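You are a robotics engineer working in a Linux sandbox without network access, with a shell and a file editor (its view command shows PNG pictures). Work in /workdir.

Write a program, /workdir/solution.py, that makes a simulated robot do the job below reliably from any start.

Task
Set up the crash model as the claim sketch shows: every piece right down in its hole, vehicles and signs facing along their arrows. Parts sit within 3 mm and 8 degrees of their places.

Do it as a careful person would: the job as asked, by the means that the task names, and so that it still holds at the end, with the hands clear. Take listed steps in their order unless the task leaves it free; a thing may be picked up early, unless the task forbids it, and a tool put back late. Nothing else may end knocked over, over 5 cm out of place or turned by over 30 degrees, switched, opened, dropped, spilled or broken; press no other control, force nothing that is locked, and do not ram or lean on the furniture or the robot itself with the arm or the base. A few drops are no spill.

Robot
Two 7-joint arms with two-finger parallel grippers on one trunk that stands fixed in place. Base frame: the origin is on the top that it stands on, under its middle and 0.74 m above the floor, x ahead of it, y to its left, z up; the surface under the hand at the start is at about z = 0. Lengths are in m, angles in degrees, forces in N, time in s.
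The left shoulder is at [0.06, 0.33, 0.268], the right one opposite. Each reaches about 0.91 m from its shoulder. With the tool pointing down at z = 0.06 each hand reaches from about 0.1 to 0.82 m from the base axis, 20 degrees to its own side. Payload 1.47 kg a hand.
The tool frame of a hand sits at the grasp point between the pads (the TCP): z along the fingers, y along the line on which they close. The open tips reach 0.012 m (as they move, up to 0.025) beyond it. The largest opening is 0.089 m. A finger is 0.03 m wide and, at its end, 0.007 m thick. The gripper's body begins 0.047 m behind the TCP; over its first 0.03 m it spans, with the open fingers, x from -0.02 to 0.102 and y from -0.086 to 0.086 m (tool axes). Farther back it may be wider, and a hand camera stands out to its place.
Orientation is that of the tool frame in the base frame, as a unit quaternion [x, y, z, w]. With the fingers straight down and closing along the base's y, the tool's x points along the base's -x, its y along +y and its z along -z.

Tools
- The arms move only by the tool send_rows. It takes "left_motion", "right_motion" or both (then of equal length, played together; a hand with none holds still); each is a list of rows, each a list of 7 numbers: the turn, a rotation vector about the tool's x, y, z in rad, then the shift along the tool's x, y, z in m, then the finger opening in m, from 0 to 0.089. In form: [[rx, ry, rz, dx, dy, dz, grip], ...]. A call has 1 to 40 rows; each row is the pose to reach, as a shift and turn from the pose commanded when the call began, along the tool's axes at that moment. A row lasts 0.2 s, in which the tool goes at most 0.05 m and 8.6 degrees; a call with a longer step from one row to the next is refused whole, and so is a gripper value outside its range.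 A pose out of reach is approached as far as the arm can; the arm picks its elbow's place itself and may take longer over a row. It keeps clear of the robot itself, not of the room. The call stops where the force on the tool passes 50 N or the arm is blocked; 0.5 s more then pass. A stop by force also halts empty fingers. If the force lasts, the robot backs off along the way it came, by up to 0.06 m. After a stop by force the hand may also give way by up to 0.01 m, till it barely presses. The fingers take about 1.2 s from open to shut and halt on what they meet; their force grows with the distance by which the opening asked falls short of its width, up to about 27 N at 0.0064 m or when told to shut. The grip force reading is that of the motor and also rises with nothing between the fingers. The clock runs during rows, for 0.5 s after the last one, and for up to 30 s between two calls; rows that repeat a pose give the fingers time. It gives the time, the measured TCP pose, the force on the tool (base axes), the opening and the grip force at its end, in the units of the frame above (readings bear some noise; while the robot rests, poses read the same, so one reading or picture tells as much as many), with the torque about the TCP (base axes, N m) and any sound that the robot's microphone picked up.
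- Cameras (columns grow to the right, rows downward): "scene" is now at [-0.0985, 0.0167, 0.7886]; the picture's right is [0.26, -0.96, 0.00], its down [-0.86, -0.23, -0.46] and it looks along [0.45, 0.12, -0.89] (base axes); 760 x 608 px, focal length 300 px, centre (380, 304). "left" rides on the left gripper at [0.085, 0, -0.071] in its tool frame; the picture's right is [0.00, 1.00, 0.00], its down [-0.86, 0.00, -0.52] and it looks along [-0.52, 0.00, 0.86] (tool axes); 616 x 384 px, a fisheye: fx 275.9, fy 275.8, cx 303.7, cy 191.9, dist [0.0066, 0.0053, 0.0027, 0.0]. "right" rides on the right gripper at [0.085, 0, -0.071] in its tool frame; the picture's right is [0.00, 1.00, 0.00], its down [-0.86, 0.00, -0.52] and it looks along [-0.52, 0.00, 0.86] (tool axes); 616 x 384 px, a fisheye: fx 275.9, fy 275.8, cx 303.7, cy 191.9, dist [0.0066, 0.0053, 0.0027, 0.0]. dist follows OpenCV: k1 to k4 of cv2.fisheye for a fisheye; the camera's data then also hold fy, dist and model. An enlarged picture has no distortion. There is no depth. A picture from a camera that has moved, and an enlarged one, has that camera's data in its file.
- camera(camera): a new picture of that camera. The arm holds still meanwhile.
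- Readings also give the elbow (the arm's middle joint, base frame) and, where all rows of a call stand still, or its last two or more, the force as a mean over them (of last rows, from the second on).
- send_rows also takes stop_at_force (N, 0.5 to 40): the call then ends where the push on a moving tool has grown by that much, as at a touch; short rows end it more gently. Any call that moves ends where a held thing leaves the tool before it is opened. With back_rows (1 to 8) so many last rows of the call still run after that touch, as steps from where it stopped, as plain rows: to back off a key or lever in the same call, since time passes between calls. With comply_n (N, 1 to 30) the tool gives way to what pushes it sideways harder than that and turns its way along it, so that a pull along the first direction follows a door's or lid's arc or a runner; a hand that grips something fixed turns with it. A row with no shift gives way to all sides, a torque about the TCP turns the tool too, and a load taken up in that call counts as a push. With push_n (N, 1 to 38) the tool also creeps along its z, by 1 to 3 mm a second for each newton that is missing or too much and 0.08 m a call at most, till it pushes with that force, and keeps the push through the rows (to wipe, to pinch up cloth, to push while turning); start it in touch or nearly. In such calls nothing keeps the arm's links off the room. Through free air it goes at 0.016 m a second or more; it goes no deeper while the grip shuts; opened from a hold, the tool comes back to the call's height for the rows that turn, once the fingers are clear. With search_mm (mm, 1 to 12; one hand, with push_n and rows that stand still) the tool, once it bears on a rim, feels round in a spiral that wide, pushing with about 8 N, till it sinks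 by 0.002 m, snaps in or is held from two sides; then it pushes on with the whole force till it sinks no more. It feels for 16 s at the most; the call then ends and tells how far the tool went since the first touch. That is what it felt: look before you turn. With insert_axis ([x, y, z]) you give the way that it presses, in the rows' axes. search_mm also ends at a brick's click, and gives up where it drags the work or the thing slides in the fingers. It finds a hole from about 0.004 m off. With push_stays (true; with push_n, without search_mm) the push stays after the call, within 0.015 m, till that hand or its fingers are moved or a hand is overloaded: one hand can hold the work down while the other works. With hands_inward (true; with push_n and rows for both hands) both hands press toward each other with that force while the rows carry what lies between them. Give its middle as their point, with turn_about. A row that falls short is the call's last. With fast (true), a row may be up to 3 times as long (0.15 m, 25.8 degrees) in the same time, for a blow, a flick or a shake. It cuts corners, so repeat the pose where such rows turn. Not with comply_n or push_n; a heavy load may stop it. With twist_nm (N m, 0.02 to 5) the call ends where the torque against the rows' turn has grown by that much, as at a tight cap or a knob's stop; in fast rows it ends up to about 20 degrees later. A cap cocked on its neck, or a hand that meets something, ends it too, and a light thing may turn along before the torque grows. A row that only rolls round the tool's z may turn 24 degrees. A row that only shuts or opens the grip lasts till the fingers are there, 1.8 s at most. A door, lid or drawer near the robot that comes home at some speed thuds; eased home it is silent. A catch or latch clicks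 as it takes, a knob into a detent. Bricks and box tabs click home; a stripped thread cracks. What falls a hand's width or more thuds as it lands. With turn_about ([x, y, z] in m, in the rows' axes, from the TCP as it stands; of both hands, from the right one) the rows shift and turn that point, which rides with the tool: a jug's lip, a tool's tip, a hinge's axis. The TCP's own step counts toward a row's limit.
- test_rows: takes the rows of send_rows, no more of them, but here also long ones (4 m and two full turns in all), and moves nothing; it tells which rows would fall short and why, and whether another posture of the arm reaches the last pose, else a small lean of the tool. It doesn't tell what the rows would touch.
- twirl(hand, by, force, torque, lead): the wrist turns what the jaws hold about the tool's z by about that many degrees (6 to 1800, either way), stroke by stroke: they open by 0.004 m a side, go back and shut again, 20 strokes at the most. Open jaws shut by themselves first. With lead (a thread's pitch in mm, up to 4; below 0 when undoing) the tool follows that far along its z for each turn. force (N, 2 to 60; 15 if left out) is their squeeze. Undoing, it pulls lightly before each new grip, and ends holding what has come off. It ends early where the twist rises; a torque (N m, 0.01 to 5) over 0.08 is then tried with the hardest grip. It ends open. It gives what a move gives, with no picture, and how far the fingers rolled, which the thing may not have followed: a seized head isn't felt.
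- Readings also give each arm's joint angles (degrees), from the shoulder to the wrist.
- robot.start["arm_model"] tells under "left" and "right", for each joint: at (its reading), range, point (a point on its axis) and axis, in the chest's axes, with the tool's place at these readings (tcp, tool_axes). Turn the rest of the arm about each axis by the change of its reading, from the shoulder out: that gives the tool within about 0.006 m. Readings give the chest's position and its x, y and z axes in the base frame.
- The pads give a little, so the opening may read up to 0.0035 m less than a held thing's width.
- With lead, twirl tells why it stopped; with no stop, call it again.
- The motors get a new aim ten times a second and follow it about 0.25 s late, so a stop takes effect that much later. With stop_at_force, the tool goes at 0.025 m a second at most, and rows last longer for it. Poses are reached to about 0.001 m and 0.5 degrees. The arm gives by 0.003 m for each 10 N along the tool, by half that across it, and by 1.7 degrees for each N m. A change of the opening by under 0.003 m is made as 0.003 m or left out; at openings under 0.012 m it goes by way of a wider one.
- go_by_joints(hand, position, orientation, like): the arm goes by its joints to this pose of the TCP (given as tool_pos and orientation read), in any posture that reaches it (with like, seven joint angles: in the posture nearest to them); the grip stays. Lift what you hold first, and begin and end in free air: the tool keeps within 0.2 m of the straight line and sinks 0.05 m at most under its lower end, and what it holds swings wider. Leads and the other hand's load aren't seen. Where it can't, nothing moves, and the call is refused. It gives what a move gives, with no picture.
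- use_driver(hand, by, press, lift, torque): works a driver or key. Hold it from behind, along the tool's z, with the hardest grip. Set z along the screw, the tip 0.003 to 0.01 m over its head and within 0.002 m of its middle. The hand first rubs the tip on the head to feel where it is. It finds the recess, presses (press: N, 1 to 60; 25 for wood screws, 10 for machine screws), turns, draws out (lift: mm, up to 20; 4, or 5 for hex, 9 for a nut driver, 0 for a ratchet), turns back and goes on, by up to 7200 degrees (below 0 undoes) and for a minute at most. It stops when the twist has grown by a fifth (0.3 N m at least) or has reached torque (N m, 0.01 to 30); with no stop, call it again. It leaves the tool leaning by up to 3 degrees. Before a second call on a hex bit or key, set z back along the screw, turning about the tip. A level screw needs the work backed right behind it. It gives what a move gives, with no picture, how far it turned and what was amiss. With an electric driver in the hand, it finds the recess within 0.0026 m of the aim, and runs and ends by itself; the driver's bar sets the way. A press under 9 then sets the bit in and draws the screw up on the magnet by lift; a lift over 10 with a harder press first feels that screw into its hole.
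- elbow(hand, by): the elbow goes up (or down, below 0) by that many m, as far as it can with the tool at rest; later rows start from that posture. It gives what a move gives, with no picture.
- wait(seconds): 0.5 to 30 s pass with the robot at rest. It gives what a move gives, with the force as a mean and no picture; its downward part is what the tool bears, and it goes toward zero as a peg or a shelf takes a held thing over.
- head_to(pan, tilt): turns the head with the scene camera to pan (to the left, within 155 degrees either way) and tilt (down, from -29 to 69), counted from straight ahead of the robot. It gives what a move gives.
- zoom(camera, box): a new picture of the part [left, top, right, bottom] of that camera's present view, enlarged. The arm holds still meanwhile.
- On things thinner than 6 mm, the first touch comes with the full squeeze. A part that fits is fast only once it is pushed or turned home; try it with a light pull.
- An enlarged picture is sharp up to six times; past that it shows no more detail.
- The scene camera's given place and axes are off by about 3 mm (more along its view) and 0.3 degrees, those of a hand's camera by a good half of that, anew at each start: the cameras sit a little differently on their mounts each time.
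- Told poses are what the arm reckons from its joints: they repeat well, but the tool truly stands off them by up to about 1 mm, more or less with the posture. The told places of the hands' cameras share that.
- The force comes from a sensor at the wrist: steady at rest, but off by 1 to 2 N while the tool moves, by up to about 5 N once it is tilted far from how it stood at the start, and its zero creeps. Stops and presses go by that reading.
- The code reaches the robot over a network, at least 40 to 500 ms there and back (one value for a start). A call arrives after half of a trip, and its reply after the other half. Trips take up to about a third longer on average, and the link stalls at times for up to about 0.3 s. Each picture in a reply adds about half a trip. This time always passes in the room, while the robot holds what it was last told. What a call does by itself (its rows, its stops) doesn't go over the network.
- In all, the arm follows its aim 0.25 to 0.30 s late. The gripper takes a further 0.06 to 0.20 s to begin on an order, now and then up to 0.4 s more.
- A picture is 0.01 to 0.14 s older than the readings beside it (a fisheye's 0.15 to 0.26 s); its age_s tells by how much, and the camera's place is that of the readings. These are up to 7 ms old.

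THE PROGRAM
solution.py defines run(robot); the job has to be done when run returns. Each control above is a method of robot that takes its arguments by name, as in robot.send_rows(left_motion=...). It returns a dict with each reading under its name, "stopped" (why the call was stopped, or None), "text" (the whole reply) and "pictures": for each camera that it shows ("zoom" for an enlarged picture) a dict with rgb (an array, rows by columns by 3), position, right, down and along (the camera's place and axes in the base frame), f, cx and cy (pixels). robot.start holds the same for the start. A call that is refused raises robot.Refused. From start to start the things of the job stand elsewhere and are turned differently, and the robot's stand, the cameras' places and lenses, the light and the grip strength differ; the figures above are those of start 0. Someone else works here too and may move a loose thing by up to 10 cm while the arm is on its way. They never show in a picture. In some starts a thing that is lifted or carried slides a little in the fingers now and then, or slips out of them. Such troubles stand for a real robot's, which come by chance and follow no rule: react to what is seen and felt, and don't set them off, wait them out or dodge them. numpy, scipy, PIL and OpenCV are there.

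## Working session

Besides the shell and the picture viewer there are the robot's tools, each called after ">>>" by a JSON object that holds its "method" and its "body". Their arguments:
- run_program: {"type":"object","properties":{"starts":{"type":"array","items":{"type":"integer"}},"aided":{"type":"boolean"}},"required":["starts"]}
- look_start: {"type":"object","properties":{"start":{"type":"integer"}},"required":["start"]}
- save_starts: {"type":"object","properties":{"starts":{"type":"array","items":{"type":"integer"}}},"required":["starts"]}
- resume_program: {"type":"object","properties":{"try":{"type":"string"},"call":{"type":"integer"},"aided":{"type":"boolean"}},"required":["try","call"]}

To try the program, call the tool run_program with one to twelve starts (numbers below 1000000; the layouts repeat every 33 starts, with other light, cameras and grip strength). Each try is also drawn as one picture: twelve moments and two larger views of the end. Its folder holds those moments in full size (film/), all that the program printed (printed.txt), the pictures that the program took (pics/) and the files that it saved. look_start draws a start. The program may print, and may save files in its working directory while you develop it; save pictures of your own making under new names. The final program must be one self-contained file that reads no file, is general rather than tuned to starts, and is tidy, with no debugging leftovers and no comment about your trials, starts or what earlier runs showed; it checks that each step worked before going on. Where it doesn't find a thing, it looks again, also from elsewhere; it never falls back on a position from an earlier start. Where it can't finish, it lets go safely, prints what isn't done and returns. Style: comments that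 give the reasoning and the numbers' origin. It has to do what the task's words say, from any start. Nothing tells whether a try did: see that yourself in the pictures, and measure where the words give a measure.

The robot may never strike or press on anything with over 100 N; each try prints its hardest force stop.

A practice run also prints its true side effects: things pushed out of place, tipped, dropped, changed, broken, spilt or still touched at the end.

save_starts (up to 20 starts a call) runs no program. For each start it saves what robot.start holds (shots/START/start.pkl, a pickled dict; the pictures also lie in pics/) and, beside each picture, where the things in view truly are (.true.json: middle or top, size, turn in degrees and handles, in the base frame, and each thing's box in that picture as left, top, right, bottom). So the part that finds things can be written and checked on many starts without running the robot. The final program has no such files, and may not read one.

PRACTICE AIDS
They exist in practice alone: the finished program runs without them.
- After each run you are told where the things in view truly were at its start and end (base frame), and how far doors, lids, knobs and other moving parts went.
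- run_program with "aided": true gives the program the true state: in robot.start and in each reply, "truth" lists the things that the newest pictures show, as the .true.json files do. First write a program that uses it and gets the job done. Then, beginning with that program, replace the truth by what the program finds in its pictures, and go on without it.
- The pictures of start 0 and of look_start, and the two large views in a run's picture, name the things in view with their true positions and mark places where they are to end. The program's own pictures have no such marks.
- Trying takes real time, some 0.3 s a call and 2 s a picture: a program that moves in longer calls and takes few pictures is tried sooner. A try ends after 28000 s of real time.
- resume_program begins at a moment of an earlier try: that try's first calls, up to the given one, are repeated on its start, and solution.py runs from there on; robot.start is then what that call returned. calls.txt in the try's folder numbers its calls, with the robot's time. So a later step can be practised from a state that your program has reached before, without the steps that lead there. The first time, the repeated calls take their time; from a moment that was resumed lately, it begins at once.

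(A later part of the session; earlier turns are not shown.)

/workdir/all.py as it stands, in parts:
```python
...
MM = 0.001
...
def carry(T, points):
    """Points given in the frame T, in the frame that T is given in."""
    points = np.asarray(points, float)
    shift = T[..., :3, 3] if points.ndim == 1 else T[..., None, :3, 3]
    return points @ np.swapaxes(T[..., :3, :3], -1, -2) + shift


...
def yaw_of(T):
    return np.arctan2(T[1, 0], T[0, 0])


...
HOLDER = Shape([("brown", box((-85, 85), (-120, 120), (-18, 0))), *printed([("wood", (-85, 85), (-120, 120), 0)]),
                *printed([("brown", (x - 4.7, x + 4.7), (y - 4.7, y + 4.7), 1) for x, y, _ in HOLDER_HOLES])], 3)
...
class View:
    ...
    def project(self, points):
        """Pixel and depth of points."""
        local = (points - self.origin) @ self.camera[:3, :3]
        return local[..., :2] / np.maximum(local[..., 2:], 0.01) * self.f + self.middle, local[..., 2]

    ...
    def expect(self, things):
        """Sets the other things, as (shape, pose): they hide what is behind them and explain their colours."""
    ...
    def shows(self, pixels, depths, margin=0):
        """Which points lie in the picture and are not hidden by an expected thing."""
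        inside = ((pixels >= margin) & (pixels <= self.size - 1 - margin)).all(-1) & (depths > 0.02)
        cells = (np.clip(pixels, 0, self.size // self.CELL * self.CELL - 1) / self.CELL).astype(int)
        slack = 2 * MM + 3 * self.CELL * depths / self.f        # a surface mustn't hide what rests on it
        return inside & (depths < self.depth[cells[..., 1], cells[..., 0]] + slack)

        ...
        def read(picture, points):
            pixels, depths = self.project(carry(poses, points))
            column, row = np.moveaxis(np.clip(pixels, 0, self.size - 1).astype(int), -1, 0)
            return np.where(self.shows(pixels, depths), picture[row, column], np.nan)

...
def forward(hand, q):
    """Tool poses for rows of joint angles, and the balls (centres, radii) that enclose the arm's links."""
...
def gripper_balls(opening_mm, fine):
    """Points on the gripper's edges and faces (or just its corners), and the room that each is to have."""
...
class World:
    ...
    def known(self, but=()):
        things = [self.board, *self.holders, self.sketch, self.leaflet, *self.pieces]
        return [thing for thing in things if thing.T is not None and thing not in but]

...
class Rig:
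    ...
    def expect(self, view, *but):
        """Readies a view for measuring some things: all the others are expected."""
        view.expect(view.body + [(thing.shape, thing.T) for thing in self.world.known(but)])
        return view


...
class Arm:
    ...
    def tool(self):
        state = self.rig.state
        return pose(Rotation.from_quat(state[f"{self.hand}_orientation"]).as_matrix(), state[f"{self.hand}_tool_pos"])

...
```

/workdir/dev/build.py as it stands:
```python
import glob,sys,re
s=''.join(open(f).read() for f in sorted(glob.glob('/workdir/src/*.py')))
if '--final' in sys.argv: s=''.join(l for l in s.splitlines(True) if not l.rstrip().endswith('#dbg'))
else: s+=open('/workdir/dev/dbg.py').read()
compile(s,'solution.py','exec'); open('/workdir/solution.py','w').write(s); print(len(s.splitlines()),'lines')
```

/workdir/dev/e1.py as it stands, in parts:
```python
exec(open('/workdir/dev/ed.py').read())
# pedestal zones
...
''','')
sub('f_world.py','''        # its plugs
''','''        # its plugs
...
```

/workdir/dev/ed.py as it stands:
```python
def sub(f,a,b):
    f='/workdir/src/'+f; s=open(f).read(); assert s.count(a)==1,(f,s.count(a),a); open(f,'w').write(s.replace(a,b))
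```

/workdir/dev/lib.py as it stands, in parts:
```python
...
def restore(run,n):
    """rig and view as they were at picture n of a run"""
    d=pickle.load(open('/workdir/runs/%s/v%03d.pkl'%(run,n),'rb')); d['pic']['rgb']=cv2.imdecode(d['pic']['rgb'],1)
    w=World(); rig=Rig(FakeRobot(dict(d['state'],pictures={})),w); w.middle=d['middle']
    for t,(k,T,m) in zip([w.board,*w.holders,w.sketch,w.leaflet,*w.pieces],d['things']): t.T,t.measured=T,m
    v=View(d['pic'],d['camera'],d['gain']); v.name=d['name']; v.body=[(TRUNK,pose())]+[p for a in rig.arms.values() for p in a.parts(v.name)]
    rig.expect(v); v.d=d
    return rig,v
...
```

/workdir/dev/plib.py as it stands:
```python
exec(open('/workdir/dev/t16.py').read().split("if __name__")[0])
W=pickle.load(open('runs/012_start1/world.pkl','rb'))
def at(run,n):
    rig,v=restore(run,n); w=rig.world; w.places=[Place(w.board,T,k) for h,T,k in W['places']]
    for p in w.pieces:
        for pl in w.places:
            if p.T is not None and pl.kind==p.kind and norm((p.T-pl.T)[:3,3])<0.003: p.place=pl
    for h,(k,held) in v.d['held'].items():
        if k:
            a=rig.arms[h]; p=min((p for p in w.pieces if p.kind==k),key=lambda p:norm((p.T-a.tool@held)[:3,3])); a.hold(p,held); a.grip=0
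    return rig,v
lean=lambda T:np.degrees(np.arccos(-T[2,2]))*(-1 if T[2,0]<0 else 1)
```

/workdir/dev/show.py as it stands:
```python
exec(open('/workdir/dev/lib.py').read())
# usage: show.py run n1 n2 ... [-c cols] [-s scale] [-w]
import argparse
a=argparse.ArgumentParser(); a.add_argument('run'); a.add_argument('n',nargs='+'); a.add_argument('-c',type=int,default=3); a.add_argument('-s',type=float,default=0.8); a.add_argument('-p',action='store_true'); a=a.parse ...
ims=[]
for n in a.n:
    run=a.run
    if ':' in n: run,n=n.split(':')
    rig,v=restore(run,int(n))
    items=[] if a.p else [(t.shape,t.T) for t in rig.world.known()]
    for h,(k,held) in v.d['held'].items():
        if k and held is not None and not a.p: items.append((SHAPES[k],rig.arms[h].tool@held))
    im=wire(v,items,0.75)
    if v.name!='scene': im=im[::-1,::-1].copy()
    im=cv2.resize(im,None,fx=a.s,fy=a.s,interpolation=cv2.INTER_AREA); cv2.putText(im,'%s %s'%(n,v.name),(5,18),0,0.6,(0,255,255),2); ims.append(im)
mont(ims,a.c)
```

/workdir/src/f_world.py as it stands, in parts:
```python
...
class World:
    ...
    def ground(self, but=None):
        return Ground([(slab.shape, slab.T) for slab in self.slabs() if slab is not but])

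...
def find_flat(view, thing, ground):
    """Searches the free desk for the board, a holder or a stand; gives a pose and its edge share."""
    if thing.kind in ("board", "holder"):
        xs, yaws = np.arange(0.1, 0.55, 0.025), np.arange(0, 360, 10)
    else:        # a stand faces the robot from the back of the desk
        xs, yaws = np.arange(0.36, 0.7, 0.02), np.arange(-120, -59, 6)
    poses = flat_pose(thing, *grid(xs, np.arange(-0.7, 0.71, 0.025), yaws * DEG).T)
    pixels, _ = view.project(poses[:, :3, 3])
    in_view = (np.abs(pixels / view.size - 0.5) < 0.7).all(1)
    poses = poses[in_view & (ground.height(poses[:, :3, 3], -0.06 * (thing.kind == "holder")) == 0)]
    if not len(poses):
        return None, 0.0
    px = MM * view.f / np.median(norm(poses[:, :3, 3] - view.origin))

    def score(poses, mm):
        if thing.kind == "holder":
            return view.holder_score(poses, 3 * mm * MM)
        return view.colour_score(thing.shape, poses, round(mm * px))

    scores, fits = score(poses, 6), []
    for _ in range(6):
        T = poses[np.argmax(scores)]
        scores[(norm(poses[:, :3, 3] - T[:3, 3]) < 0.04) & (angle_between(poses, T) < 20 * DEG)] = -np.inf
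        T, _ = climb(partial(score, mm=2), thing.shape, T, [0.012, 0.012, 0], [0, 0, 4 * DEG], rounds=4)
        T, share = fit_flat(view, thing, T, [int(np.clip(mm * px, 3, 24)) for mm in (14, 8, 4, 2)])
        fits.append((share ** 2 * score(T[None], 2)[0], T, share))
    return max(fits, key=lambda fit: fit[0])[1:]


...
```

```bash
cd /workdir; python - <<'E'
exec(open('dev/ed.py').read())
sub('f_world.py','''        fits.append((share ** 2 * score(T[None], 2)[0], T, share))
''','''        if thing.kind == "holder" and not view.shows(*view.project(carry(T, HOLDER.corners * (1, 1, 0)))).all():
            share *= 0.7        # the two edges that show of a half hidden one fit as well when it is turned
        fits.append((share ** 2 * score(T[None], 2)[0], T, share))
''')
E
cat > /tmp/t5.py <<'E'
exec(open('/workdir/dev/plib.py').read())
for run in sorted(glob.glob('runs/028*')):
    run=run.split('/')[1]; out=[]
    n=len(glob.glob('runs/%s/v*.pkl'%run))
    for k in [4,5,n-3,n-2,n-1,n]:
        rig,v=restore(run,k); w=rig.world
        for h in w.holders: h.T=None
        for h in w.holders:
            T,share=find_flat(rig.expect(v,h),h,w.ground(h))
            if share>0.5: h.T=T; out.append('%d%s %.2f (%.0f %.0f %.0f)'%(k,v.name[0],share,*(T[:2,3]/MM),np.degrees(yaw_of(T))))
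    print(run,' | '.join(out),flush=True)
E
OMP_NUM_THREADS=1 python /tmp/t5.py
```

```text
028_start110 4s 0.89 (387 -87 -91) | 5s 0.89 (386 -87 -91) | 15l 0.94 (341 536 -90) | 16r 0.93 (388 -88 -91) | 17l 0.94 (341 536 -90) | 17l 0.61 (387 -87 -91) | 18r 0.93 (388 -88 -91) | 18r 0.54 (340 536 -90)
028_start117 4s 0.88 (290 -145 -90) | 5s 0.87 (290 -145 -90) | 15l 0.88 (292 485 -90) | 15l 0.57 (292 -143 -90) | 16r 0.83 (290 -145 -90) | 16r 0.55 (289 485 -90) | 17l 0.82 (292 485 -90) | 17l 0.56 (292 -143 -90) | 18r 0.80 (289 -145 -90) | 18r 0.58 (288 485 -90)
028_start137 4s 0.91 (367 -70 -91) | 4s 0.63 (339 535 -90) | 11l 0.95 (340 535 -90) | 12r 0.91 (366 -71 -91) | 13l 0.94 (341 535 -90) | 13l 0.61 (366 -71 -91) | 14r 0.92 (366 -71 -91) | 14r 0.55 (338 536 -90)
028_start143 4s 0.89 (386 -88 -91) | 4s 0.63 (342 535 -90) | 11l 0.95 (340 535 -90) | 12r 0.92 (387 -89 -91) | 13l 0.94 (340 535 -90) | 13l 0.63 (388 -90 -91) | 14r 0.92 (387 -89 -91) | 14r 0.59 (341 533 -90)
028_start149 4s 0.81 (387 173 -92) | 5s 0.93 (386 177 -92) | 5s 0.53 (371 -525 -0) | 13r 0.92 (339 -494 -90) | 13r 0.58 (386 175 -92) | 14l 0.95 (386 172 -92) | 15r 0.91 (339 -494 -90) | 15r 0.55 (385 175 -92) | 16l 0.95 (386 172 -92) | 16l 0.55 (340 -494 -90)
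028_start154 5s 0.52 (333 237 -90) | 12r 0.91 (342 -397 -90) | 12r 0.67 (343 228 -90) | 13l 0.95 (340 234 -90) | 14r 0.92 (342 -397 -90) | 14r 0.61 (342 229 -90) | 15l 0.94 (340 234 -90) | 15l 0.56 (337 -398 -90)
028_start156 4s 0.59 (356 -401 -89) | 5s 0.55 (356 -401 -89) | 5s 0.52 (332 235 -90) | 12r 0.90 (355 -400 -89) | 13l 0.96 (340 236 -90) | 14r 0.91 (355 -400 -89) | 14r 0.63 (340 232 -90) | 15l 0.95 (340 236 -90) | 15l 0.55 (356 -396 -89)
028_start17 4s 0.85 (387 171 -92) | 4s 0.58 (339 -495 -90) | 5s 0.55 (340 -495 -90) | 11r 0.91 (340 -496 -90) | 11r 0.56 (386 166 -92) | 12l 0.95 (386 173 -92) | 13r 0.92 (340 -496 -90) | 13r 0.52 (385 169 -92) | 14l 0.95 (386 173 -92) | 14l 0.59 (340 -493 -90)
```

```bash
cd /workdir; python dev/build.py; export OMP_NUM_THREADS=1; (timeout 570 python dev/mock.py w_11 0.0 1 > /tmp/m0 2>&1 &) ; timeout 570 python dev/mock.py w_17 0.15 2 > /tmp/m1 2>&1; sleep 5; tail -n 12 /tmp/m0 /tmp/m1 | cut -c1-200
```

```text
2783 lines
==> /tmp/m0 <==
The model is set up.
truly placed 15 robot s 558 real s 271
peak MB 542.636

==> /tmp/m1 <==
Setback: the tree won't go in
The model is set up.
truly placed 15 robot s 614 real s 297
peak MB 483.224
```

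```bash
cd /workdir; cp solution.py dev/solution_029.py; cat dev/sum.sh; free -m | head -2
```

```text
#!/bin/bash
# sum.sh run... : one line per move
for r in "$@"; do echo "== $r"; grep -h "MOVE\|in hand\|sits?\|pushed\|SETBACK\|no way\|no plan\|REVIEW\|END\|unwound\|stopped\|FAULT\|searched" /workdir/runs/$r/log.txt | sed 's/^\[[0-9]*\] *//' | awk '/^MOVE/{s=$0; sub(/tip \[[^]]*\] /,"",s); sub(/^MOVE /,"",s); printf "\n%s:",s; next} /in hand/{printf " %s",$4; next} /pushed/{printf " L%s",$3; next} /sits/{ if ($0 !~ /scene/) {for(i=1;i<=NF;i++) if($i=="share") printf " C%s",$(i+1)}; next} /^no plan/{if ($0!=last) printf " [%s]",$0; last=$0; next} {printf " [%s]",substr($0,1,70)}'; echo; done
               total        used        free      shared  buff/cache   available
Mem:            3984         361        3368          13         504        3623
```

>>> {"method": "run_program", "body": {"starts": [199,167,201,171,178,187,176], "aided": true}}

```text
start 199: the program ran to its end; ended at 944 s after 553 calls; force stops 0; side effects: none; picture: runs/029_start199/film.png
truly, at the start (base frame, m): model pickup middle [0.14, 0.063, 0.018], turned -26.0 degrees; model car middle [0.183, 0.424, 0.016], turned -158.0 degrees; model bus middle [0.364, 0.624, 0.022], turned -136.0 degrees; model van middle [0.091, -0.089, 0.019], turned 14.0 degrees; model barrel middle [0.16, 0.245, 0.016], turned 91.0 degrees; model barrel middle [0.409, -0.336, 0.016], turned 112.0 degrees; model hydrant middle [0.491, 0.482, 0.018], turned -95.0 degrees; impact marker middle [0.322, -0.194, 0.04], turned -88.0 degrees; stop sign middle [0.38, -0.135, 0.046], turned -88.0 degrees; stop sign middle [0.375, 0.377, 0.046], turned -90.0 degrees; speed limit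 sign middle [0.375, 0.487, 0.046], turned -90.0 degrees; school sign middle [0.288, -0.311, 0.039], turned -71.0 degrees; model street lamp middle [0.442, -0.188, 0.05], turned -88.0 degrees; model tree middle [0.174, -0.16, 0.035], turned -73.0 degrees; model tree middle [0.468, 0.393, 0.035], turned 110.0 degrees; claim sketch middle [0.631, -0.114, 0.133], turned -90.0 degrees
truly, at the end (base frame, m): model pickup middle [0.32, 0.087, 0.029], turned 15.0 degrees; model car middle [0.328, 0.16, 0.027], turned -90.0 degrees; model bus middle [0.438, 0.142, 0.033], turned 180.0 degrees; model van middle [0.372, -0.005, 0.031], turned 90.0 degrees; model barrel middle [0.328, 0.23, 0.027], turned 90.0 degrees; model barrel middle [0.245, 0.098, 0.027], turned 0.0 degrees; model hydrant middle [0.28, 0.186, 0.029], turned 90.0 degrees; impact marker middle [0.382, 0.108, 0.042], turned -90.0 degrees; stop sign middle [0.28, 0.048, 0.048], turned -90.0 degrees; stop sign middle [0.42, 0.186, 0.048], turned 90.0 degrees; speed limit sign middle [0.28, 0.27, 0.048], turned -180.0 degrees; school sign middle [0.42, -0.03, 0.05], turned 0.0 degrees; model street lamp middle [0.42, 0.048, 0.052], turned 0.0 degrees; model tree middle [0.455, 0.23, 0.046], turned 0.0 degrees; model tree middle [0.245, -0.005, 0.046], turned 91.0 degrees; candy bowl middle [0.5, -0.74, 0.183], turned 0.0 degrees
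The model is set up.

start 167: the program ran to its end; ended at 1066 s after 620 calls; force stops 0; side effects: none; picture: runs/029_start167/film.png
truly, at the start (base frame, m): model pickup middle [0.099, -0.16, 0.018], turned 84.0 degrees; model car middle [0.321, 0.49, 0.016], turned 123.0 degrees; model bus middle [0.201, 0.484, 0.022], turned -25.0 degrees; model van middle [0.226, -0.304, 0.029], turned -93.0 degrees; model barrel middle [0.43, 0.356, 0.016], turned -178.0 degrees; model barrel middle [0.189, -0.411, 0.016], turned 160.0 degrees; model hydrant middle [0.433, 0.226, 0.018], turned -172.0 degrees; impact marker middle [0.287, -0.282, 0.04], turned -93.0 degrees; stop sign middle [0.349, -0.228, 0.046], turned -93.0 degrees; stop sign middle [0.315, 0.258, 0.046], turned -89.0 degrees; speed limit sign middle [0.314, 0.368, 0.046], turned -89.0 degrees; school sign middle [0.416, -0.406, 0.013], turned -31.0 degrees; model street lamp middle [0.407, -0.286, 0.05], turned -93.0 degrees; model tree middle [0.322, -0.556, 0.016], turned -26.0 degrees; model tree middle [0.403, 0.461, 0.035], turned -107.0 degrees; leaflet middle [0.574, 0.245, 0.133], turned -90.0 degrees
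truly, at the end (base frame, m): model pickup middle [0.27, -0.013, 0.029], turned 15.0 degrees; model car middle [0.278, 0.06, 0.027], turned -90.0 degrees; model bus middle [0.388, 0.042, 0.033], turned 180.0 degrees; model van middle [0.322, -0.105, 0.031], turned 91.0 degrees; model barrel middle [0.195, -0.002, 0.027], turned -180.0 degrees; model barrel middle [0.278, 0.13, 0.027], turned -180.0 degrees; model hydrant middle [0.23, 0.086, 0.029], turned -90.0 degrees; impact marker middle [0.332, 0.008, 0.042], turned 180.0 degrees; stop sign middle [0.23, -0.052, 0.048], turned -89.0 degrees; stop sign middle [0.37, 0.086, 0.048], turned 90.0 degrees; speed limit sign middle [0.23, 0.17, 0.048], turned 180.0 degrees; school sign middle [0.37, -0.13, 0.05], turned -1.0 degrees; model street lamp middle [0.37, -0.052, 0.052], turned -180.0 degrees; model tree middle [0.405, 0.13, 0.046], turned 180.0 degrees; model tree middle [0.195, -0.105, 0.046], turned -179.0 degrees; lollipop middle [0.451, -0.81, 0.167], turned 0.0 degrees
The model is set up.

start 201: the program ran to its end; ended at 1153 s after 712 calls; force stops 1, the hardest at 50 N; side effects: none; picture: runs/029_start201/film.png
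truly, at the start (base frame, m): model pickup middle [0.128, -0.239, 0.018], turned 44.0 degrees; model car middle [0.062, 0.236, 0.016], turned -147.0 degrees; model bus middle [0.445, 0.439, 0.021], turned -149.0 degrees; model van middle [0.433, -0.182, 0.014], turned 175.0 degrees; model barrel middle [0.187, 0.328, 0.009], turned -95.0 degrees; model barrel middle [0.39, -0.418, 0.016], turned 141.0 degrees; model hydrant middle [0.241, 0.457, 0.018], turned 56.0 degrees; impact marker middle [0.315, -0.3, 0.04], turned -90.0 degrees; stop sign middle [0.375, -0.243, 0.046], turned -90.0 degrees; stop sign middle [0.375, 0.277, 0.046], turned -90.0 degrees; speed limit sign middle [0.375, 0.387, 0.046], turned -90.0 degrees; school sign middle [0.465, -0.404, 0.039], turned 45.0 degrees; model street lamp middle [0.435, -0.298, 0.05], turned -90.0 degrees; model tree middle [0.3, -0.199, 0.035], turned 121.0 degrees; model tree middle [0.351, 0.474, 0.035], turned -137.0 degrees; crossroads board middle [0.35, 0.02, 0.01], turned -90.0 degrees
truly, at the end (base frame, m): model pickup middle [0.32, -0.013, 0.029], turned 15.0 degrees; model car middle [0.328, 0.06, 0.027], turned -90.0 degrees; model bus middle [0.438, 0.042, 0.033], turned -180.0 degrees; model van middle [0.372, -0.105, 0.031], turned 90.0 degrees; model barrel middle [0.245, -0.002, 0.027], turned 180.0 degrees; model barrel middle [0.328, 0.13, 0.027], turned 90.0 degrees; model hydrant middle [0.28, 0.086, 0.029], turned -90.0 degrees; impact marker middle [0.382, 0.008, 0.042], turned 180.0 degrees; stop sign middle [0.42, 0.086, 0.048], turned 90.0 degrees; stop sign middle [0.28, -0.052, 0.048], turned -89.0 degrees; speed limit sign middle [0.28, 0.17, 0.048], turned 179.0 degrees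; school sign middle [0.42, -0.13, 0.05], turned 0.0 degrees; model street lamp middle [0.42, -0.052, 0.052], turned 89.0 degrees; model tree middle [0.455, 0.13, 0.046], turned 2.0 degrees; model tree middle [0.245, -0.105, 0.046], turned 0.0 degrees; lollipop middle [0.501, -0.81, 0.167], turned 0.0 degrees
Setback: there is no grip on the car
Setback: the van slipped out
Setback: the tree won't go in
The model is set up.

start 171: the program ran to its end; ended at 1093 s after 696 calls; force stops 0; side effects: none; picture: runs/029_start171/film.png
truly, at the start (base frame, m): model pickup middle [0.059, -0.197, 0.018], turned 167.0 degrees; model car middle [0.392, 0.575, 0.016], turned 151.0 degrees; model bus middle [0.116, 0.524, 0.022], turned -1.0 degrees; model van middle [0.498, -0.119, 0.014], turned -60.0 degrees; model barrel middle [0.166, 0.401, 0.016], turned -115.0 degrees; model barrel middle [0.399, -0.316, 0.016], turned 127.0 degrees; model hydrant middle [0.488, 0.493, 0.018], turned -177.0 degrees; impact marker middle [0.315, -0.2, 0.04], turned -90.0 degrees; stop sign middle [0.375, -0.143, 0.046], turned -90.0 degrees; stop sign middle [0.359, 0.356, 0.046], turned -90.0 degrees; speed limit sign middle [0.36, 0.466, 0.046], turned -90.0 degrees; school sign middle [0.325, -0.341, 0.039], turned 143.0 degrees; model street lamp middle [0.435, -0.198, 0.05], turned -90.0 degrees; model tree middle [0.085, -0.087, 0.035], turned 48.0 degrees; model tree middle [0.215, 0.55, 0.035], turned 139.0 degrees; crossroads board middle [0.35, 0.12, 0.01], turned -90.0 degrees
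truly, at the end (base frame, m): model pickup middle [0.32, 0.087, 0.029], turned 14.0 degrees; model car middle [0.328, 0.16, 0.027], turned -90.0 degrees; model bus middle [0.438, 0.142, 0.033], turned -180.0 degrees; model van middle [0.372, -0.005, 0.031], turned 90.0 degrees; model barrel middle [0.328, 0.23, 0.027], turned -90.0 degrees; model barrel middle [0.245, 0.098, 0.027], turned -90.0 degrees; model hydrant middle [0.28, 0.186, 0.029], turned 90.0 degrees; impact marker middle [0.382, 0.108, 0.042], turned 180.0 degrees; stop sign middle [0.42, 0.186, 0.048], turned 90.0 degrees; stop sign middle [0.28, 0.048, 0.048], turned -90.0 degrees; speed limit sign middle [0.28, 0.27, 0.048], turned -180.0 degrees; school sign middle [0.42, -0.03, 0.05], turned 0.0 degrees; model street lamp middle [0.42, 0.048, 0.052], turned -180.0 degrees; model tree middle [0.245, -0.005, 0.046], turned 0.0 degrees; model tree middle [0.455, 0.23, 0.046], turned -178.0 degrees; candy bowl middle [0.5, -0.74, 0.183], turned 0.0 degrees
Setback: the pickup didn't come between the pads
Setback: the pickup is not where it was
The model is set up.

start 178: the program ran to its end; ended at 1303 s after 867 calls; force stops 2, the hardest at 57 N; side effects: none; picture: runs/029_start178/film.png
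truly, at the start (base frame, m): model pickup middle [0.367, -0.316, 0.014], turned 68.0 degrees; model car middle [0.142, 0.487, 0.014], turned -82.0 degrees; model bus middle [0.333, 0.603, 0.022], turned -66.0 degrees; model van middle [0.13, -0.215, 0.019], turned 86.0 degrees; model barrel middle [0.469, 0.499, 0.016], turned -167.0 degrees; model barrel middle [0.093, -0.139, 0.016], turned 60.0 degrees; model hydrant middle [0.118, 0.151, 0.018], turned 17.0 degrees; impact marker middle [0.324, -0.184, 0.04], turned -92.0 degrees; stop sign middle [0.387, -0.13, 0.046], turned -92.0 degrees; stop sign middle [0.349, 0.41, 0.046], turned -81.0 degrees; speed limit sign middle [0.331, 0.518, 0.046], turned -81.0 degrees; school sign middle [0.51, -0.354, 0.039], turned 89.0 degrees; model street lamp middle [0.444, -0.187, 0.05], turned -92.0 degrees; model tree middle [0.488, -0.293, 0.035], turned -32.0 degrees; model tree middle [0.434, 0.492, 0.035], turned -68.0 degrees; crossroads board middle [0.35, 0.12, 0.01], turned -90.0 degrees
truly, at the end (base frame, m): model pickup middle [0.32, 0.087, 0.029], turned 15.0 degrees; model car middle [0.328, 0.16, 0.027], turned -90.0 degrees; model bus middle [0.438, 0.142, 0.033], turned 180.0 degrees; model van middle [0.372, -0.005, 0.031], turned 90.0 degrees; model barrel middle [0.328, 0.23, 0.027], turned 90.0 degrees; model barrel middle [0.245, 0.098, 0.027], turned 0.0 degrees; model hydrant middle [0.28, 0.186, 0.029], turned 90.0 degrees; impact marker middle [0.382, 0.108, 0.042], turned 90.0 degrees; stop sign middle [0.42, 0.186, 0.048], turned 90.0 degrees; stop sign middle [0.28, 0.048, 0.048], turned -90.0 degrees; speed limit sign middle [0.28, 0.27, 0.048], turned 179.0 degrees; school sign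 middle [0.42, -0.03, 0.05], turned 0.0 degrees; model street lamp middle [0.42, 0.048, 0.052], turned 180.0 degrees; model tree middle [0.245, -0.005, 0.046], turned 90.0 degrees; model tree middle [0.455, 0.23, 0.046], turned 180.0 degrees; candy bowl middle [0.5, -0.74, 0.183], turned 0.0 degrees
Setback: the car slipped out
Setback: the car is not where it was
Setback: the car is not where it was
Setback: the pickup slipped out
Setback: the car is not where it was
The model is set up.

start 187: the program ran to its end; ended at 1076 s after 561 calls; force stops 0; side effects: none; picture: runs/029_start187/film.png
truly, at the start (base frame, m): model pickup middle [0.114, -0.199, 0.018], turned -46.0 degrees; model car middle [0.119, -0.056, 0.016], turned 102.0 degrees; model bus middle [0.318, 0.394, 0.022], turned 123.0 degrees; model van middle [0.286, -0.578, 0.019], turned 65.0 degrees; model barrel middle [0.153, 0.151, 0.016], turned -39.0 degrees; model barrel middle [0.359, -0.29, 0.016], turned -8.0 degrees; model hydrant middle [0.145, 0.081, 0.018], turned 178.0 degrees; impact marker middle [0.315, -0.4, 0.04], turned -90.0 degrees; stop sign middle [0.375, -0.343, 0.046], turned -90.0 degrees; stop sign middle [0.375, 0.177, 0.046], turned -90.0 degrees; speed limit sign middle [0.375, 0.287, 0.046], turned -90.0 degrees; school sign middle [0.4, -0.521, 0.039], turned 178.0 degrees; model street lamp middle [0.435, -0.398, 0.05], turned -90.0 degrees; model tree middle [0.113, -0.481, 0.035], turned -81.0 degrees; model tree middle [0.397, 0.374, 0.035], turned 13.0 degrees; leaflet middle [0.621, 0.162, 0.133], turned -88.0 degrees
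truly, at the end (base frame, m): model pickup middle [0.32, -0.113, 0.029], turned 15.0 degrees; model car middle [0.328, -0.04, 0.027], turned -90.0 degrees; model bus middle [0.438, -0.058, 0.033], turned 180.0 degrees; model van middle [0.372, -0.205, 0.031], turned 90.0 degrees; model barrel middle [0.245, -0.102, 0.027], turned 0.0 degrees; model barrel middle [0.328, 0.03, 0.027], turned -90.0 degrees; model hydrant middle [0.28, -0.014, 0.029], turned 180.0 degrees; impact marker middle [0.382, -0.092, 0.042], turned 0.0 degrees; stop sign middle [0.42, -0.014, 0.048], turned 90.0 degrees; stop sign middle [0.28, -0.152, 0.048], turned -91.0 degrees; speed limit sign middle [0.28, 0.07, 0.048], turned 180.0 degrees; school sign middle [0.42, -0.23, 0.05], turned 0.0 degrees; model street lamp middle [0.42, -0.152, 0.052], turned -90.0 degrees; model tree middle [0.245, -0.205, 0.046], turned -2.0 degrees; model tree middle [0.455, 0.03, 0.046], turned 91.0 degrees
The model is set up.

start 176: the program ran to its end; ended at 1060 s after 643 calls; force stops 0; side effects: none; picture: runs/029_start176/film.png
truly, at the start (base frame, m): model pickup middle [0.075, -0.131, 0.018], turned 58.0 degrees; model car middle [0.495, 0.544, 0.016], turned -95.0 degrees; model bus middle [0.188, 0.509, 0.014], turned -87.0 degrees; model van middle [0.144, 0.081, 0.019], turned -125.0 degrees; model barrel middle [0.156, 0.492, 0.016], turned 80.0 degrees; model barrel middle [0.211, -0.149, 0.016], turned 178.0 degrees; model hydrant middle [0.18, 0.178, 0.018], turned -64.0 degrees; impact marker middle [0.362, -0.093, 0.04], turned -91.0 degrees; stop sign middle [0.423, -0.037, 0.046], turned -91.0 degrees; stop sign middle [0.375, 0.477, 0.046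], turned -90.0 degrees; speed limit sign middle [0.375, 0.587, 0.046], turned -90.0 degrees; school sign middle [0.352, -0.243, 0.039], turned 69.0 degrees; model street lamp middle [0.482, -0.093, 0.05], turned -91.0 degrees; model tree middle [0.453, -0.218, 0.035], turned 72.0 degrees; model tree middle [0.261, 0.713, 0.035], turned -22.0 degrees; leaflet middle [0.631, 0.48, 0.133], turned -90.0 degrees
truly, at the end (base frame, m): model pickup middle [0.32, 0.187, 0.029], turned 15.0 degrees; model car middle [0.328, 0.26, 0.027], turned -90.0 degrees; model bus middle [0.438, 0.242, 0.033], turned -180.0 degrees; model van middle [0.372, 0.095, 0.031], turned 90.0 degrees; model barrel middle [0.328, 0.33, 0.027], turned 0.0 degrees; model barrel middle [0.245, 0.198, 0.027], turned 90.0 degrees; model hydrant middle [0.28, 0.286, 0.029], turned -91.0 degrees; impact marker middle [0.382, 0.208, 0.042], turned -90.0 degrees; stop sign middle [0.42, 0.286, 0.048], turned 90.0 degrees; stop sign middle [0.28, 0.148, 0.048], turned -89.0 degrees; speed limit sign middle [0.28, 0.37, 0.048], turned -178.0 degrees; school sign middle [0.42, 0.07, 0.05], turned 0.0 degrees; model street lamp middle [0.42, 0.148, 0.052], turned 89.0 degrees; model tree middle [0.245, 0.095, 0.046], turned -179.0 degrees; model tree middle [0.455, 0.33, 0.046], turned 0.0 degrees; candy bowl middle [0.5, -0.64, 0.183], turned 0.0 degrees
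The model is set up.
```

```bash
cd /workdir; for s in 201 178; do echo == $s; grep -n -B9 -A6 "passed its limit" runs/029_start$s/log.txt | cut -c1-210; done
```

```text
== 201
531-[268]   posture off [-140.   37.  138.    2.  -23.   -8.   16.] links 86 mm
532-[268]   picture 104 left t=748
533-[268]   in hand: share 0.86 moved [ 0.3  -0.17  1.18] [-0.12 -0.52  0.01]
534-[268]       truth: err [ 1.2  0.5 -0.2] yaw -0 tilt 1/2 z 0.112
535-[268]     refit board share 0.97 [-1.52  3.25 -0.38] [-0.56  1.07  0.34]
536-[268]   picture 105 left t=753
537-[268]   in hand: share 0.85 moved [ 0.17 -0.2  -0.18] [-0.17  0.44 -0.01]
538-[268]       truth: err [ 0.2 -0.1 -0.2] yaw 0 tilt 0/2 z 0.048
539-[269]     refit board share 0.90 [0.07 0.2  0.34] [ 0.06 -0.17  0.01]
540:[269]   stopped: send_rows stopped in row 10 (left hand): the force on the tool passed its limit at 50 N (the readings are from after the stop); the commanded pose is now the measured one
541-[269]   pushed: left 3.0 drift [ 0.03  2.28 -9.8 ] [ 0.52  0.42 -0.22] force [0.3, 0.3, 1.2]
542-[269]     eased [ 0.  -0.1  2.9] [0.2, -0.3, 0.0]
543-[269]   bearings left [ 0.  -0.1  2.9] 0.1 deg
544-[269]   picture 106 left t=763
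545-[269]     refit board share 0.97 [ 0.12 -0.1   0.15] [-0.07  0.1  -0.01]
546-[269]     refit holder share 0.96 [ 1.82 -2.42  0.48] [-0.45  0.31  0.42]
== 178
368-[212]   bearings left [ 1.36 -0.29  0.77] 0.2 deg
369-[212]   picture 116 left t=461
370-[213]   posture off [ 22.  -1. -20.   1.  -6.   0.   5.] links 100 mm
371-[213]   bearings left [-2.05  0.37 -1.83] 0.4 deg
372-[213]   picture 117 left t=468
373-[213]   posture off [ 15.  -1. -13.  -0.  -2.   0.   2.] links 100 mm
374-[213]   posture off [ 24.   0. -26.   0.   3.  -0.  -3.] links 100 mm
375-[213]   bearings right [-0.45 -1.92  0.27] 0.3 deg
376-[213]   picture 118 right t=474
377:[213]   stopped: send_rows stopped in row 6 (right hand): the force on the tool passed its limit at 57 N (the readings are from after the stop); the commanded pose is now the measured one
378-[213]   missed by 385.5 mm 58.6 deg [-72. -20. -12. 106.  -7.  98.   8.]
379:[213]   stopped: send_rows stopped in row 3 (right hand): the force on the tool passed its limit at 56 N (the readings are from after the stop); the commanded pose is now the measured one
380-[213]   missed by 376.7 mm 61.1 deg [-71. -20. -12. 106.  -9. 100.   6.]
381-[213]   missed by 9.8 mm 1.4 deg [-113.  -90.  -20.  154.  -25.  109.   27.]
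382-[213]   posture off [ 29.  -9.  -7.  -2. -12.  10.  23.] links 91 mm
383-[213]   picture 119 right t=489
384-[214]   posture off [-25.  -0.  22.   0.   3.   0.  -3.] links 100 mm
385-[214]   posture off [-35.  -6.  21.  -1.  16.   7. -25.] links 96 mm
```

```bash
cd /workdir; bash dev/sum.sh 029_start178 029_start201 029_start171 | cut -c1-330 | sed 's/stopped: send_rows stopped in row/S/g; s/the force on the tool//g'
```

```text
== 029_start178

car up -0.00 left w20 lean -30/-31 cost 7.1 -> flat [ 0.   1.  -0.2] t=175: 0.85 [S 10 (left hand): the held thing left ] [SETBACK Setback('the car slipped out') ]
car up -0.15 left w68 lean -49/50 cost 13.7 -> OWN t=264: [SETBACK Setback('the car is not where it was') ]
car up -0.15 left w68 lean -49/50 cost 13.0 -> OWN t=295: [SETBACK Setback('the car is not where it was') ]
pickup up -0.11 right w36 lean -7/7 cost 4.5 -> flat [ 0.   1.  -0.1] t=327: 0.80 0.85 [S 6 (right hand): the force on the too]
pickup up -0.11 left w74 lean -37/60 cost 12.0 -> OWN t=372: 0.86 [SETBACK Setback('the pickup slipped out') ] [S 1 (left hand): the held thing left t] [unwound [ 63. -12. -68. 164. -97. -48.  26.] [ 67. -14. -72. 163. -99.] [S 6 (right hand): the force on the too] 
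pickup up -0.11 right w74 lean 56/-40 cost 14.8 -> OWN t=513: [S 12 (right hand): the arm was blocked] [unwound [  39.   -6.  -19.  129.   57.   74. -120.] [  41.   -6.  -21.] 0.88 0.85 0.90 L-0.3 C0.84
car up -0.15 left w68 lean -49/50 cost 16.0 -> OWN t=570: [SETBACK Setback('the car is not where it was') ]
car up -0.15 left w68 lean 59/-40 cost 14.9 -> OWN t=603: 0.81 0.78 0.90 L-0.2 C0.86
van up 0.94 left w24 lean 40/60 cost 6.4 -> OWN t=643: 0.82 0.93 0.82 L0.7 C0.89
bus up 0.96 left w24 lean -7/10 cost 2.2 -> OWN t=688: 0.88 0.94 0.95 L1.1 C0.94
marker up 1.00 left w14 lean -10/-10 cost 3.0 -> OWN t=734: 0.96 0.87 0.91 L0.4 C0.95
hydrant up 1.00 right w15 lean -15/-15 cost 4.4 -> OWN t=777: 0.96 0.97 0.95 L0.7 C0.98
barrel up 1.00 left w15 lean -10/-10 cost 5.2 -> OWN t=822: 0.86 0.92 0.88 L-0.1 C0.92
barrel up 1.00 left w15 lean -15/-15 cost 3.4 -> OWN t=869: 0.94 0.93 0.94 L-0.7 C0.94
stop sign up 1.00 left w5 lean -10/-10 cost 2.2 -> OWN t=905: 0.71 [searched 30: 0.56 -> 0.80] 0.80 0.75 0.77 L5.0 L4.8 C0.57
stop sign up 1.00 left w5 lean -10/-10 cost 2.7 -> OWN t=961: 0.87 0.83 0.85 L0.3 C0.91
speed sign up 1.00 left w5 lean -20/-20 cost 2.7 -> OWN t=993: 0.86 0.90 0.92 L-0.4 C0.93
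school sign up 1.00 right w5 lean -10/-10 cost 2.8 -> OWN t=1039: 0.86 0.78 0.83 L0.4 C0.80
tree up 1.00 left w32 lean -10/-10 cost 4.2 -> OWN t=1084: 0.79 0.93 0.86 L0.7 C0.93
tree up 1.00 left w32 lean -20/-20 cost 4.0 -> OWN t=1126: 0.87 0.96 0.93 L1.4 C0.90
lamp up 1.00 left w13 lean -10/-10 cost 3.3 -> OWN t=1165: 0.97 0.88 0.91 L-0.2 C0.94 [REVIEW t=1203] C0.92
stop sign up 0.81 left w5 lean 17/-20 cost 3.1 -> OWN t=1242: [searched 30: 0.64 -> 0.77] 0.77 0.88 0.88 L1.7 C0.92 [REVIEW t=1281] C0.94 [END [] 1302.5]
== 029_start201

car up 1.00 right w68 lean 60/60 cost 18.1 -> hole t=202: [SETBACK Setback('there is no grip on the car') ] [no plan for car]
pickup up 1.00 right w24 lean -40/-40 cost 4.9 -> OWN t=222: 0.91 0.88 0.88 L-0.1 C0.90
car up 1.00 right w68 lean 50/50 cost 12.6 -> flat [0. 0. 1.] t=274: 0.89 0.89 [S 6 (right hand): the force on the too]
car up 1.00 right w24 lean 0/0 cost 2.7 -> OWN t=323: 0.88 0.89 0.82 L-0.3 C0.72
van up -0.10 left w72 lean -16/-16 cost 7.6 -> flat [ 0.   1.  -0.1] t=361: [S 2 (left hand): the held thing left t] [SETBACK Setback('the van slipped out') ]
van up 0.77 right w72 lean -29/10 cost 4.8 -> OWN t=441: 0.91 0.90 0.84 L0.4 C0.92
bus up 0.92 left w24 lean -23/-0 cost 3.1 -> OWN t=498: 0.87 0.86 0.88 L0.3 C0.89
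marker up 1.00 left w14 lean -20/-20 cost 3.1 -> OWN t=548: 0.93 0.89 0.83 L-0.6 C0.97
hydrant up 1.00 left w15 lean -25/-25 cost 4.3 -> OWN t=582: 0.92 0.95 0.96 L-0.0 C0.99
barrel up 1.00 right w15 lean -15/-15 cost 3.9 -> OWN t=622: 0.93 0.94 0.96 L0.1 C0.94
barrel up -0.07 right w18 lean -24/-24 cost 10.6 -> flat [-0.9  0.4 -0.1] t=668: 0.86 0.92 [S 6 (right hand): the force on the too]
barrel up -0.07 left w15 lean 64/-29 cost 10.7 -> OWN t=715: 0.87 0.86 0.85 [S 10 (left hand): the force on the too] L3.0 C0.83
stop sign up 1.00 left w5 lean -10/-10 cost 2.5 -> OWN t=763: 0.88 0.85 0.76 L-0.2 C0.91
stop sign up 1.00 left w5 lean -10/-10 cost 2.3 -> OWN t=808: 0.77 0.80 0.85 L-0.0 C0.83
speed sign up 1.00 left w5 lean -10/-10 cost 2.6 -> OWN t=840: 0.92 0.81 0.87 L-0.1 C0.89
school sign up 1.00 right w5 lean -0/-0 cost 3.1 -> OWN t=883: 0.82 0.83 0.81 L0.1 C0.80
tree up 1.00 left w32 lean -10/-10 cost 4.2 -> OWN t=929: 0.79 [searched 30: 0.48 -> 0.93] 0.93 0.94 [S 1 (left hand): the held thing left t] [SETBACK Setback("the tree won't go in") ]
tree up 0.23 left w32 lean 38/-40 cost 6.9 -> OWN t=988: 0.76 0.88 0.87 L0.7 C0.92
tree up 1.00 left w32 lean -10/-10 cost 3.5 -> OWN t=1033: 0.79 0.91 0.86 L1.5 C0.91
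lamp up 1.00 left w13 lean -20/-20 cost 3.5 -> OWN t=1074: 0.94 0.87 0.95 L-0.9 C0.94 [REVIEW t=1116] C0.93 C0.87 [END [] 1153.1]
== 029_start171

car up 1.00 left w24 lean -10/-10 cost 2.7 -> OWN t=278: 0.85 0.86 0.83 L-0.2 C0.75 [no plan for pickup]
pickup up 1.00 left w45 lean -40/-40 cost 9.9 -> ROUGH t=326: [S 2 (left hand): ] [SETBACK Setback("the pickup didn't come between the pads") ]
pickup up 1.00 left w45 lean -40/-40 cost 8.5 -> ROUGH t=380: [SETBACK Setback('the pickup is not where it was') ]
pickup up -0.11 left w8 lean 4/3 cost 5.8 -> flat [ 0.  -1.  -0.1] t=419: [no way] 0.85 0.87 [S 6 (left hand): ]
pickup up -0.11 left w74 lean -36/60 cost 11.7 -> OWN t=461: 0.82 0.85 0.85 L0.2 C0.88
van up -0.09 left w72 lean 5/6 cost 5.7 -> flat [ 0.  -1.  -0.1] t=506: 0.85 0.88 [S 6 (left hand): ]
van up -0.09 left w72 lean 55/-40 cost 10.9 -> OWN t=555: 0.90 0.86 0.89 L0.3 C0.90
bus up 0.96 left w24 lean 46/30 cost 5.9 -> OWN t=590: 0.83 0.90 0.92 L0.9 C0.97
marker up 1.00 left w14 lean -20/-20 cost 3.1 -> OWN t=638: 0.95 0.90 0.87 L0.7 C0.96
hydrant up 1.00 left w15 lean -15/-15 cost 3.8 -> OWN t=680: 0.94 0.96 0.94 L0.8 C0.83
barrel up 1.00 left w15 lean -15/-15 cost 3.6 -> OWN t=718: 0.83 0.91 0.91 L-0.0 C0.93
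barrel up 1.00 left w15 lean -35/-35 cost 5.5 -> OWN t=764: 0.86 0.87 0.92 L-0.6 C0.92
stop sign up 1.00 left w5 lean -10/-10 cost 2.2 -> OWN t=800: 0.79 0.77 0.75 L-0.1 C0.91
stop sign up 1.00 left w5 lean -10/-10 cost 2.7 -> OWN t=843: 0.82 0.85 0.89 L0.3 C0.91
speed sign up 1.00 left w5 lean -20/-20 cost 2.7 -> OWN t=874: 0.87 0.87 0.86 L-0.2 C0.89
school sign up 1.00 left w5 lean -10/-10 cost 2.8 -> OWN t=916: 0.79 [searched 30: 0.65 -> 0.58] 0.65 0.78 L0.9 C0.87
tree up 1.00 left w32 lean -20/-20 cost 3.6 -> OWN t=966: 0.86 0.95 0.92 L1.2 C0.91
tree up 1.00 left w32 lean -20/-20 cost 3.7 -> OWN t=1000: 0.83 0.90 0.87 L0.6 C0.93
lamp up 1.00 left w13 lean -10/-10 cost 3.3 -> OWN t=1035: 0.97 0.82 0.92 L0.1 C0.93 [REVIEW t=1070] C0.88 [END [] 1092.6]
```

```bash
cd /workdir; cat > /tmp/t1.py <<'E'
exec(open('/workdir/dev/plib.py').read())
rig,v=at('029_start178',118)
L,R=rig.arms['left'],rig.arms['right']
print('left q',np.degrees(L.joints).round(),L.tool[:3,3],lean(L.tool)); print('right q',np.degrees(R.joints).round(),R.tool[:3,3],lean(R.tool))
q=np.radians([-72,-20,-12,106,-7,98,8])
T,b=forward('right',q); print(T); print(b)
print('middle',rig.world.middle)
for t in rig.world.known(rig.world.pieces): print(t.kind,t.T[:3,3].round(3), round(np.degrees(yaw_of(t.T))))
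rig2,v2=at('029_start178',119)
print(np.degrees(rig2.arms['right'].joints).round(),rig2.arms['right'].tool[:3,3],lean(rig2.arms['right'].tool))
print('gripper',carry(T,gripper_balls(88,False)[0]).min(0),carry(T,gripper_balls(88,False)[0]).max(0))
E
python /tmp/t1.py; python dev/show.py 029_start178 118 119 -c 2 -s 1; ls runs/029_start178/film; sed -n 215,300p runs/029_start178/log.txt | grep -v "picture\|posture off\|bearings" | cut -c1-160
```

```text
left q [-10.  -9. -19.  88.  -3. 101.   5.] [0.401 0.549 0.46 ] 0.11454405218511501
right q [ 15.   6. -18. 101.  -1.  67.  27.] [ 0.592 -0.359  0.29 ] 6.227835120992149
[[-0.034 -0.998 -0.059  0.059]
 [-0.997  0.03   0.071 -0.677]
 [-0.069  0.061 -0.996  0.408]
 [ 0.     0.     0.     1.   ]]
[[ 0.052 -0.304  0.343]
 [ 0.045 -0.284  0.4  ]
 [ 0.039 -0.265  0.456]
 [ 0.034 -0.284  0.561]
 [ 0.032 -0.319  0.641]
 [ 0.038 -0.369  0.644]
 [ 0.043 -0.419  0.647]
 [ 0.049 -0.468  0.65 ]
 [ 0.054 -0.518  0.653]
 [ 0.06  -0.567  0.656]
 [ 0.066 -0.619  0.659]
 [ 0.075 -0.696  0.677]
 [ 0.073 -0.694  0.642]
 [ 0.071 -0.691  0.607]
 [ 0.069 -0.689  0.572]]
middle 0.1337395822942387
board [0.346 0.119 0.019] -90
holder [ 0.348 -0.179  0.018] -92
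holder [0.307 0.463 0.018] -80
sketch [ 0.539 -0.1    0.   ] -91
leaflet [0.522 0.367 0.   ] -86
[-112.  -89.  -22.  153.  -26.  108.   26.] [-0.092 -0.352  0.289] 6.161173254137166
gripper [-0.022 -0.787  0.392] [ 0.149 -0.628  0.561]
00_0s.png
01_43s.png
02_99s.png
03_139s.png
04_229s.png
05_318s.png
06_440s.png
07_617s.png
08_845s.png
09_988s.png
10_1161s.png
11_1303s.png
[181]   still there? board 0.88
[181]   still there? holder 0.89
[181]   still there? holder 0.90
[181]   still there? sketch 0.70
[181]   still there? leaflet 0.82
[182]   still there? board 0.88
[182]   still there? holder 0.89
[182]   still there? holder 0.90
[182]   still there? sketch 0.70
[182]   still there? leaflet 0.82
[185]   found car left 0.92 [207. 493.  31.] up -0.15
[186]     refit holder share 0.72 [ 2.59 -0.29  1.09] [-0.65  0.18  0.44]
[188]   examined car as car 0.90 [206.9 492.4  32.1] moved 1.0 up -0.15 gap -0.3 plain
[188]     rival 0.47
[188] MOVE car up -0.15 left w68 tip [ 0.  0. 12.] lean -49/50 cost 13.0 -> OWN t=295
[189]     refit board share 0.79 [-1.94  3.86  0.47] [0.06 0.06 0.05]
[189]     refit holder share 0.57 [-1.95 -0.86 -1.16] [ 0.58 -0.27 -0.46]
[190]   examined car as car 0.36 [205.5 492.4  30.7] moved 2.0 up -0.15 gap -0.4 plain
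[190] SETBACK Setback('the car is not where it was') 
[190]   still there? board 0.58
[190]   still there? holder 0.89
[190]   still there? holder 0.89
[190]   still there? sketch 0.70
[190]   still there? leaflet 0.82
[194]   found car left 0.92 [206. 493.  31.] up -0.15
[194]     refit holder share 0.72 [2.31 1.21 1.14] [-0.63  0.26  0.52]
[196]   examined car as car 0.89 [207.2 492.7  32.1] moved 1.4 up -0.15 gap -0.3 plain
[196]     rival 0.49
[202] MOVE pickup up -0.11 right w36 tip [ 7. -5.  9.] lean -7/7 cost 4.5 -> flat [ 0.   1.  -0.1] t=327
[202]     refit holder share 0.75 [ 0.57 -2.57 -0.21] [ 0.36 -0.01 -0.13]
[202]   examined pickup as pickup 0.85 [ 365.4 -316.2   14. ] moved 2.9 up -0.12 gap 0.0 plain
[202]     rival 0.73
[202]       truth: err [-1.6 -0.2  0. ] yaw -0 tilt 97/96 z 0.014
[203]   replan pickup up -0.12 right w36 tip [ 7. -5.  9.] lean 7/7 cost 2.2 -> flat [ 0.   1.  -0.1]
[203]   gripped True gap 36.0 of 36.0 off [-0.52 -0.27  0.  ]
[203]   in hand: share 0.80 moved [ 0.3   0.4  -0.17] [-0.66 -0.07  0.07]
[203]       truth: err [-0.6 -0.8  0.3] yaw -0 tilt 96/96 z 0.059
[204]   put pickup up -0.10 right w36 tip [ 7. -5.  9.] lean 7/7 cost 0.8 -> flat [ 0.   1.  -0.1]
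```

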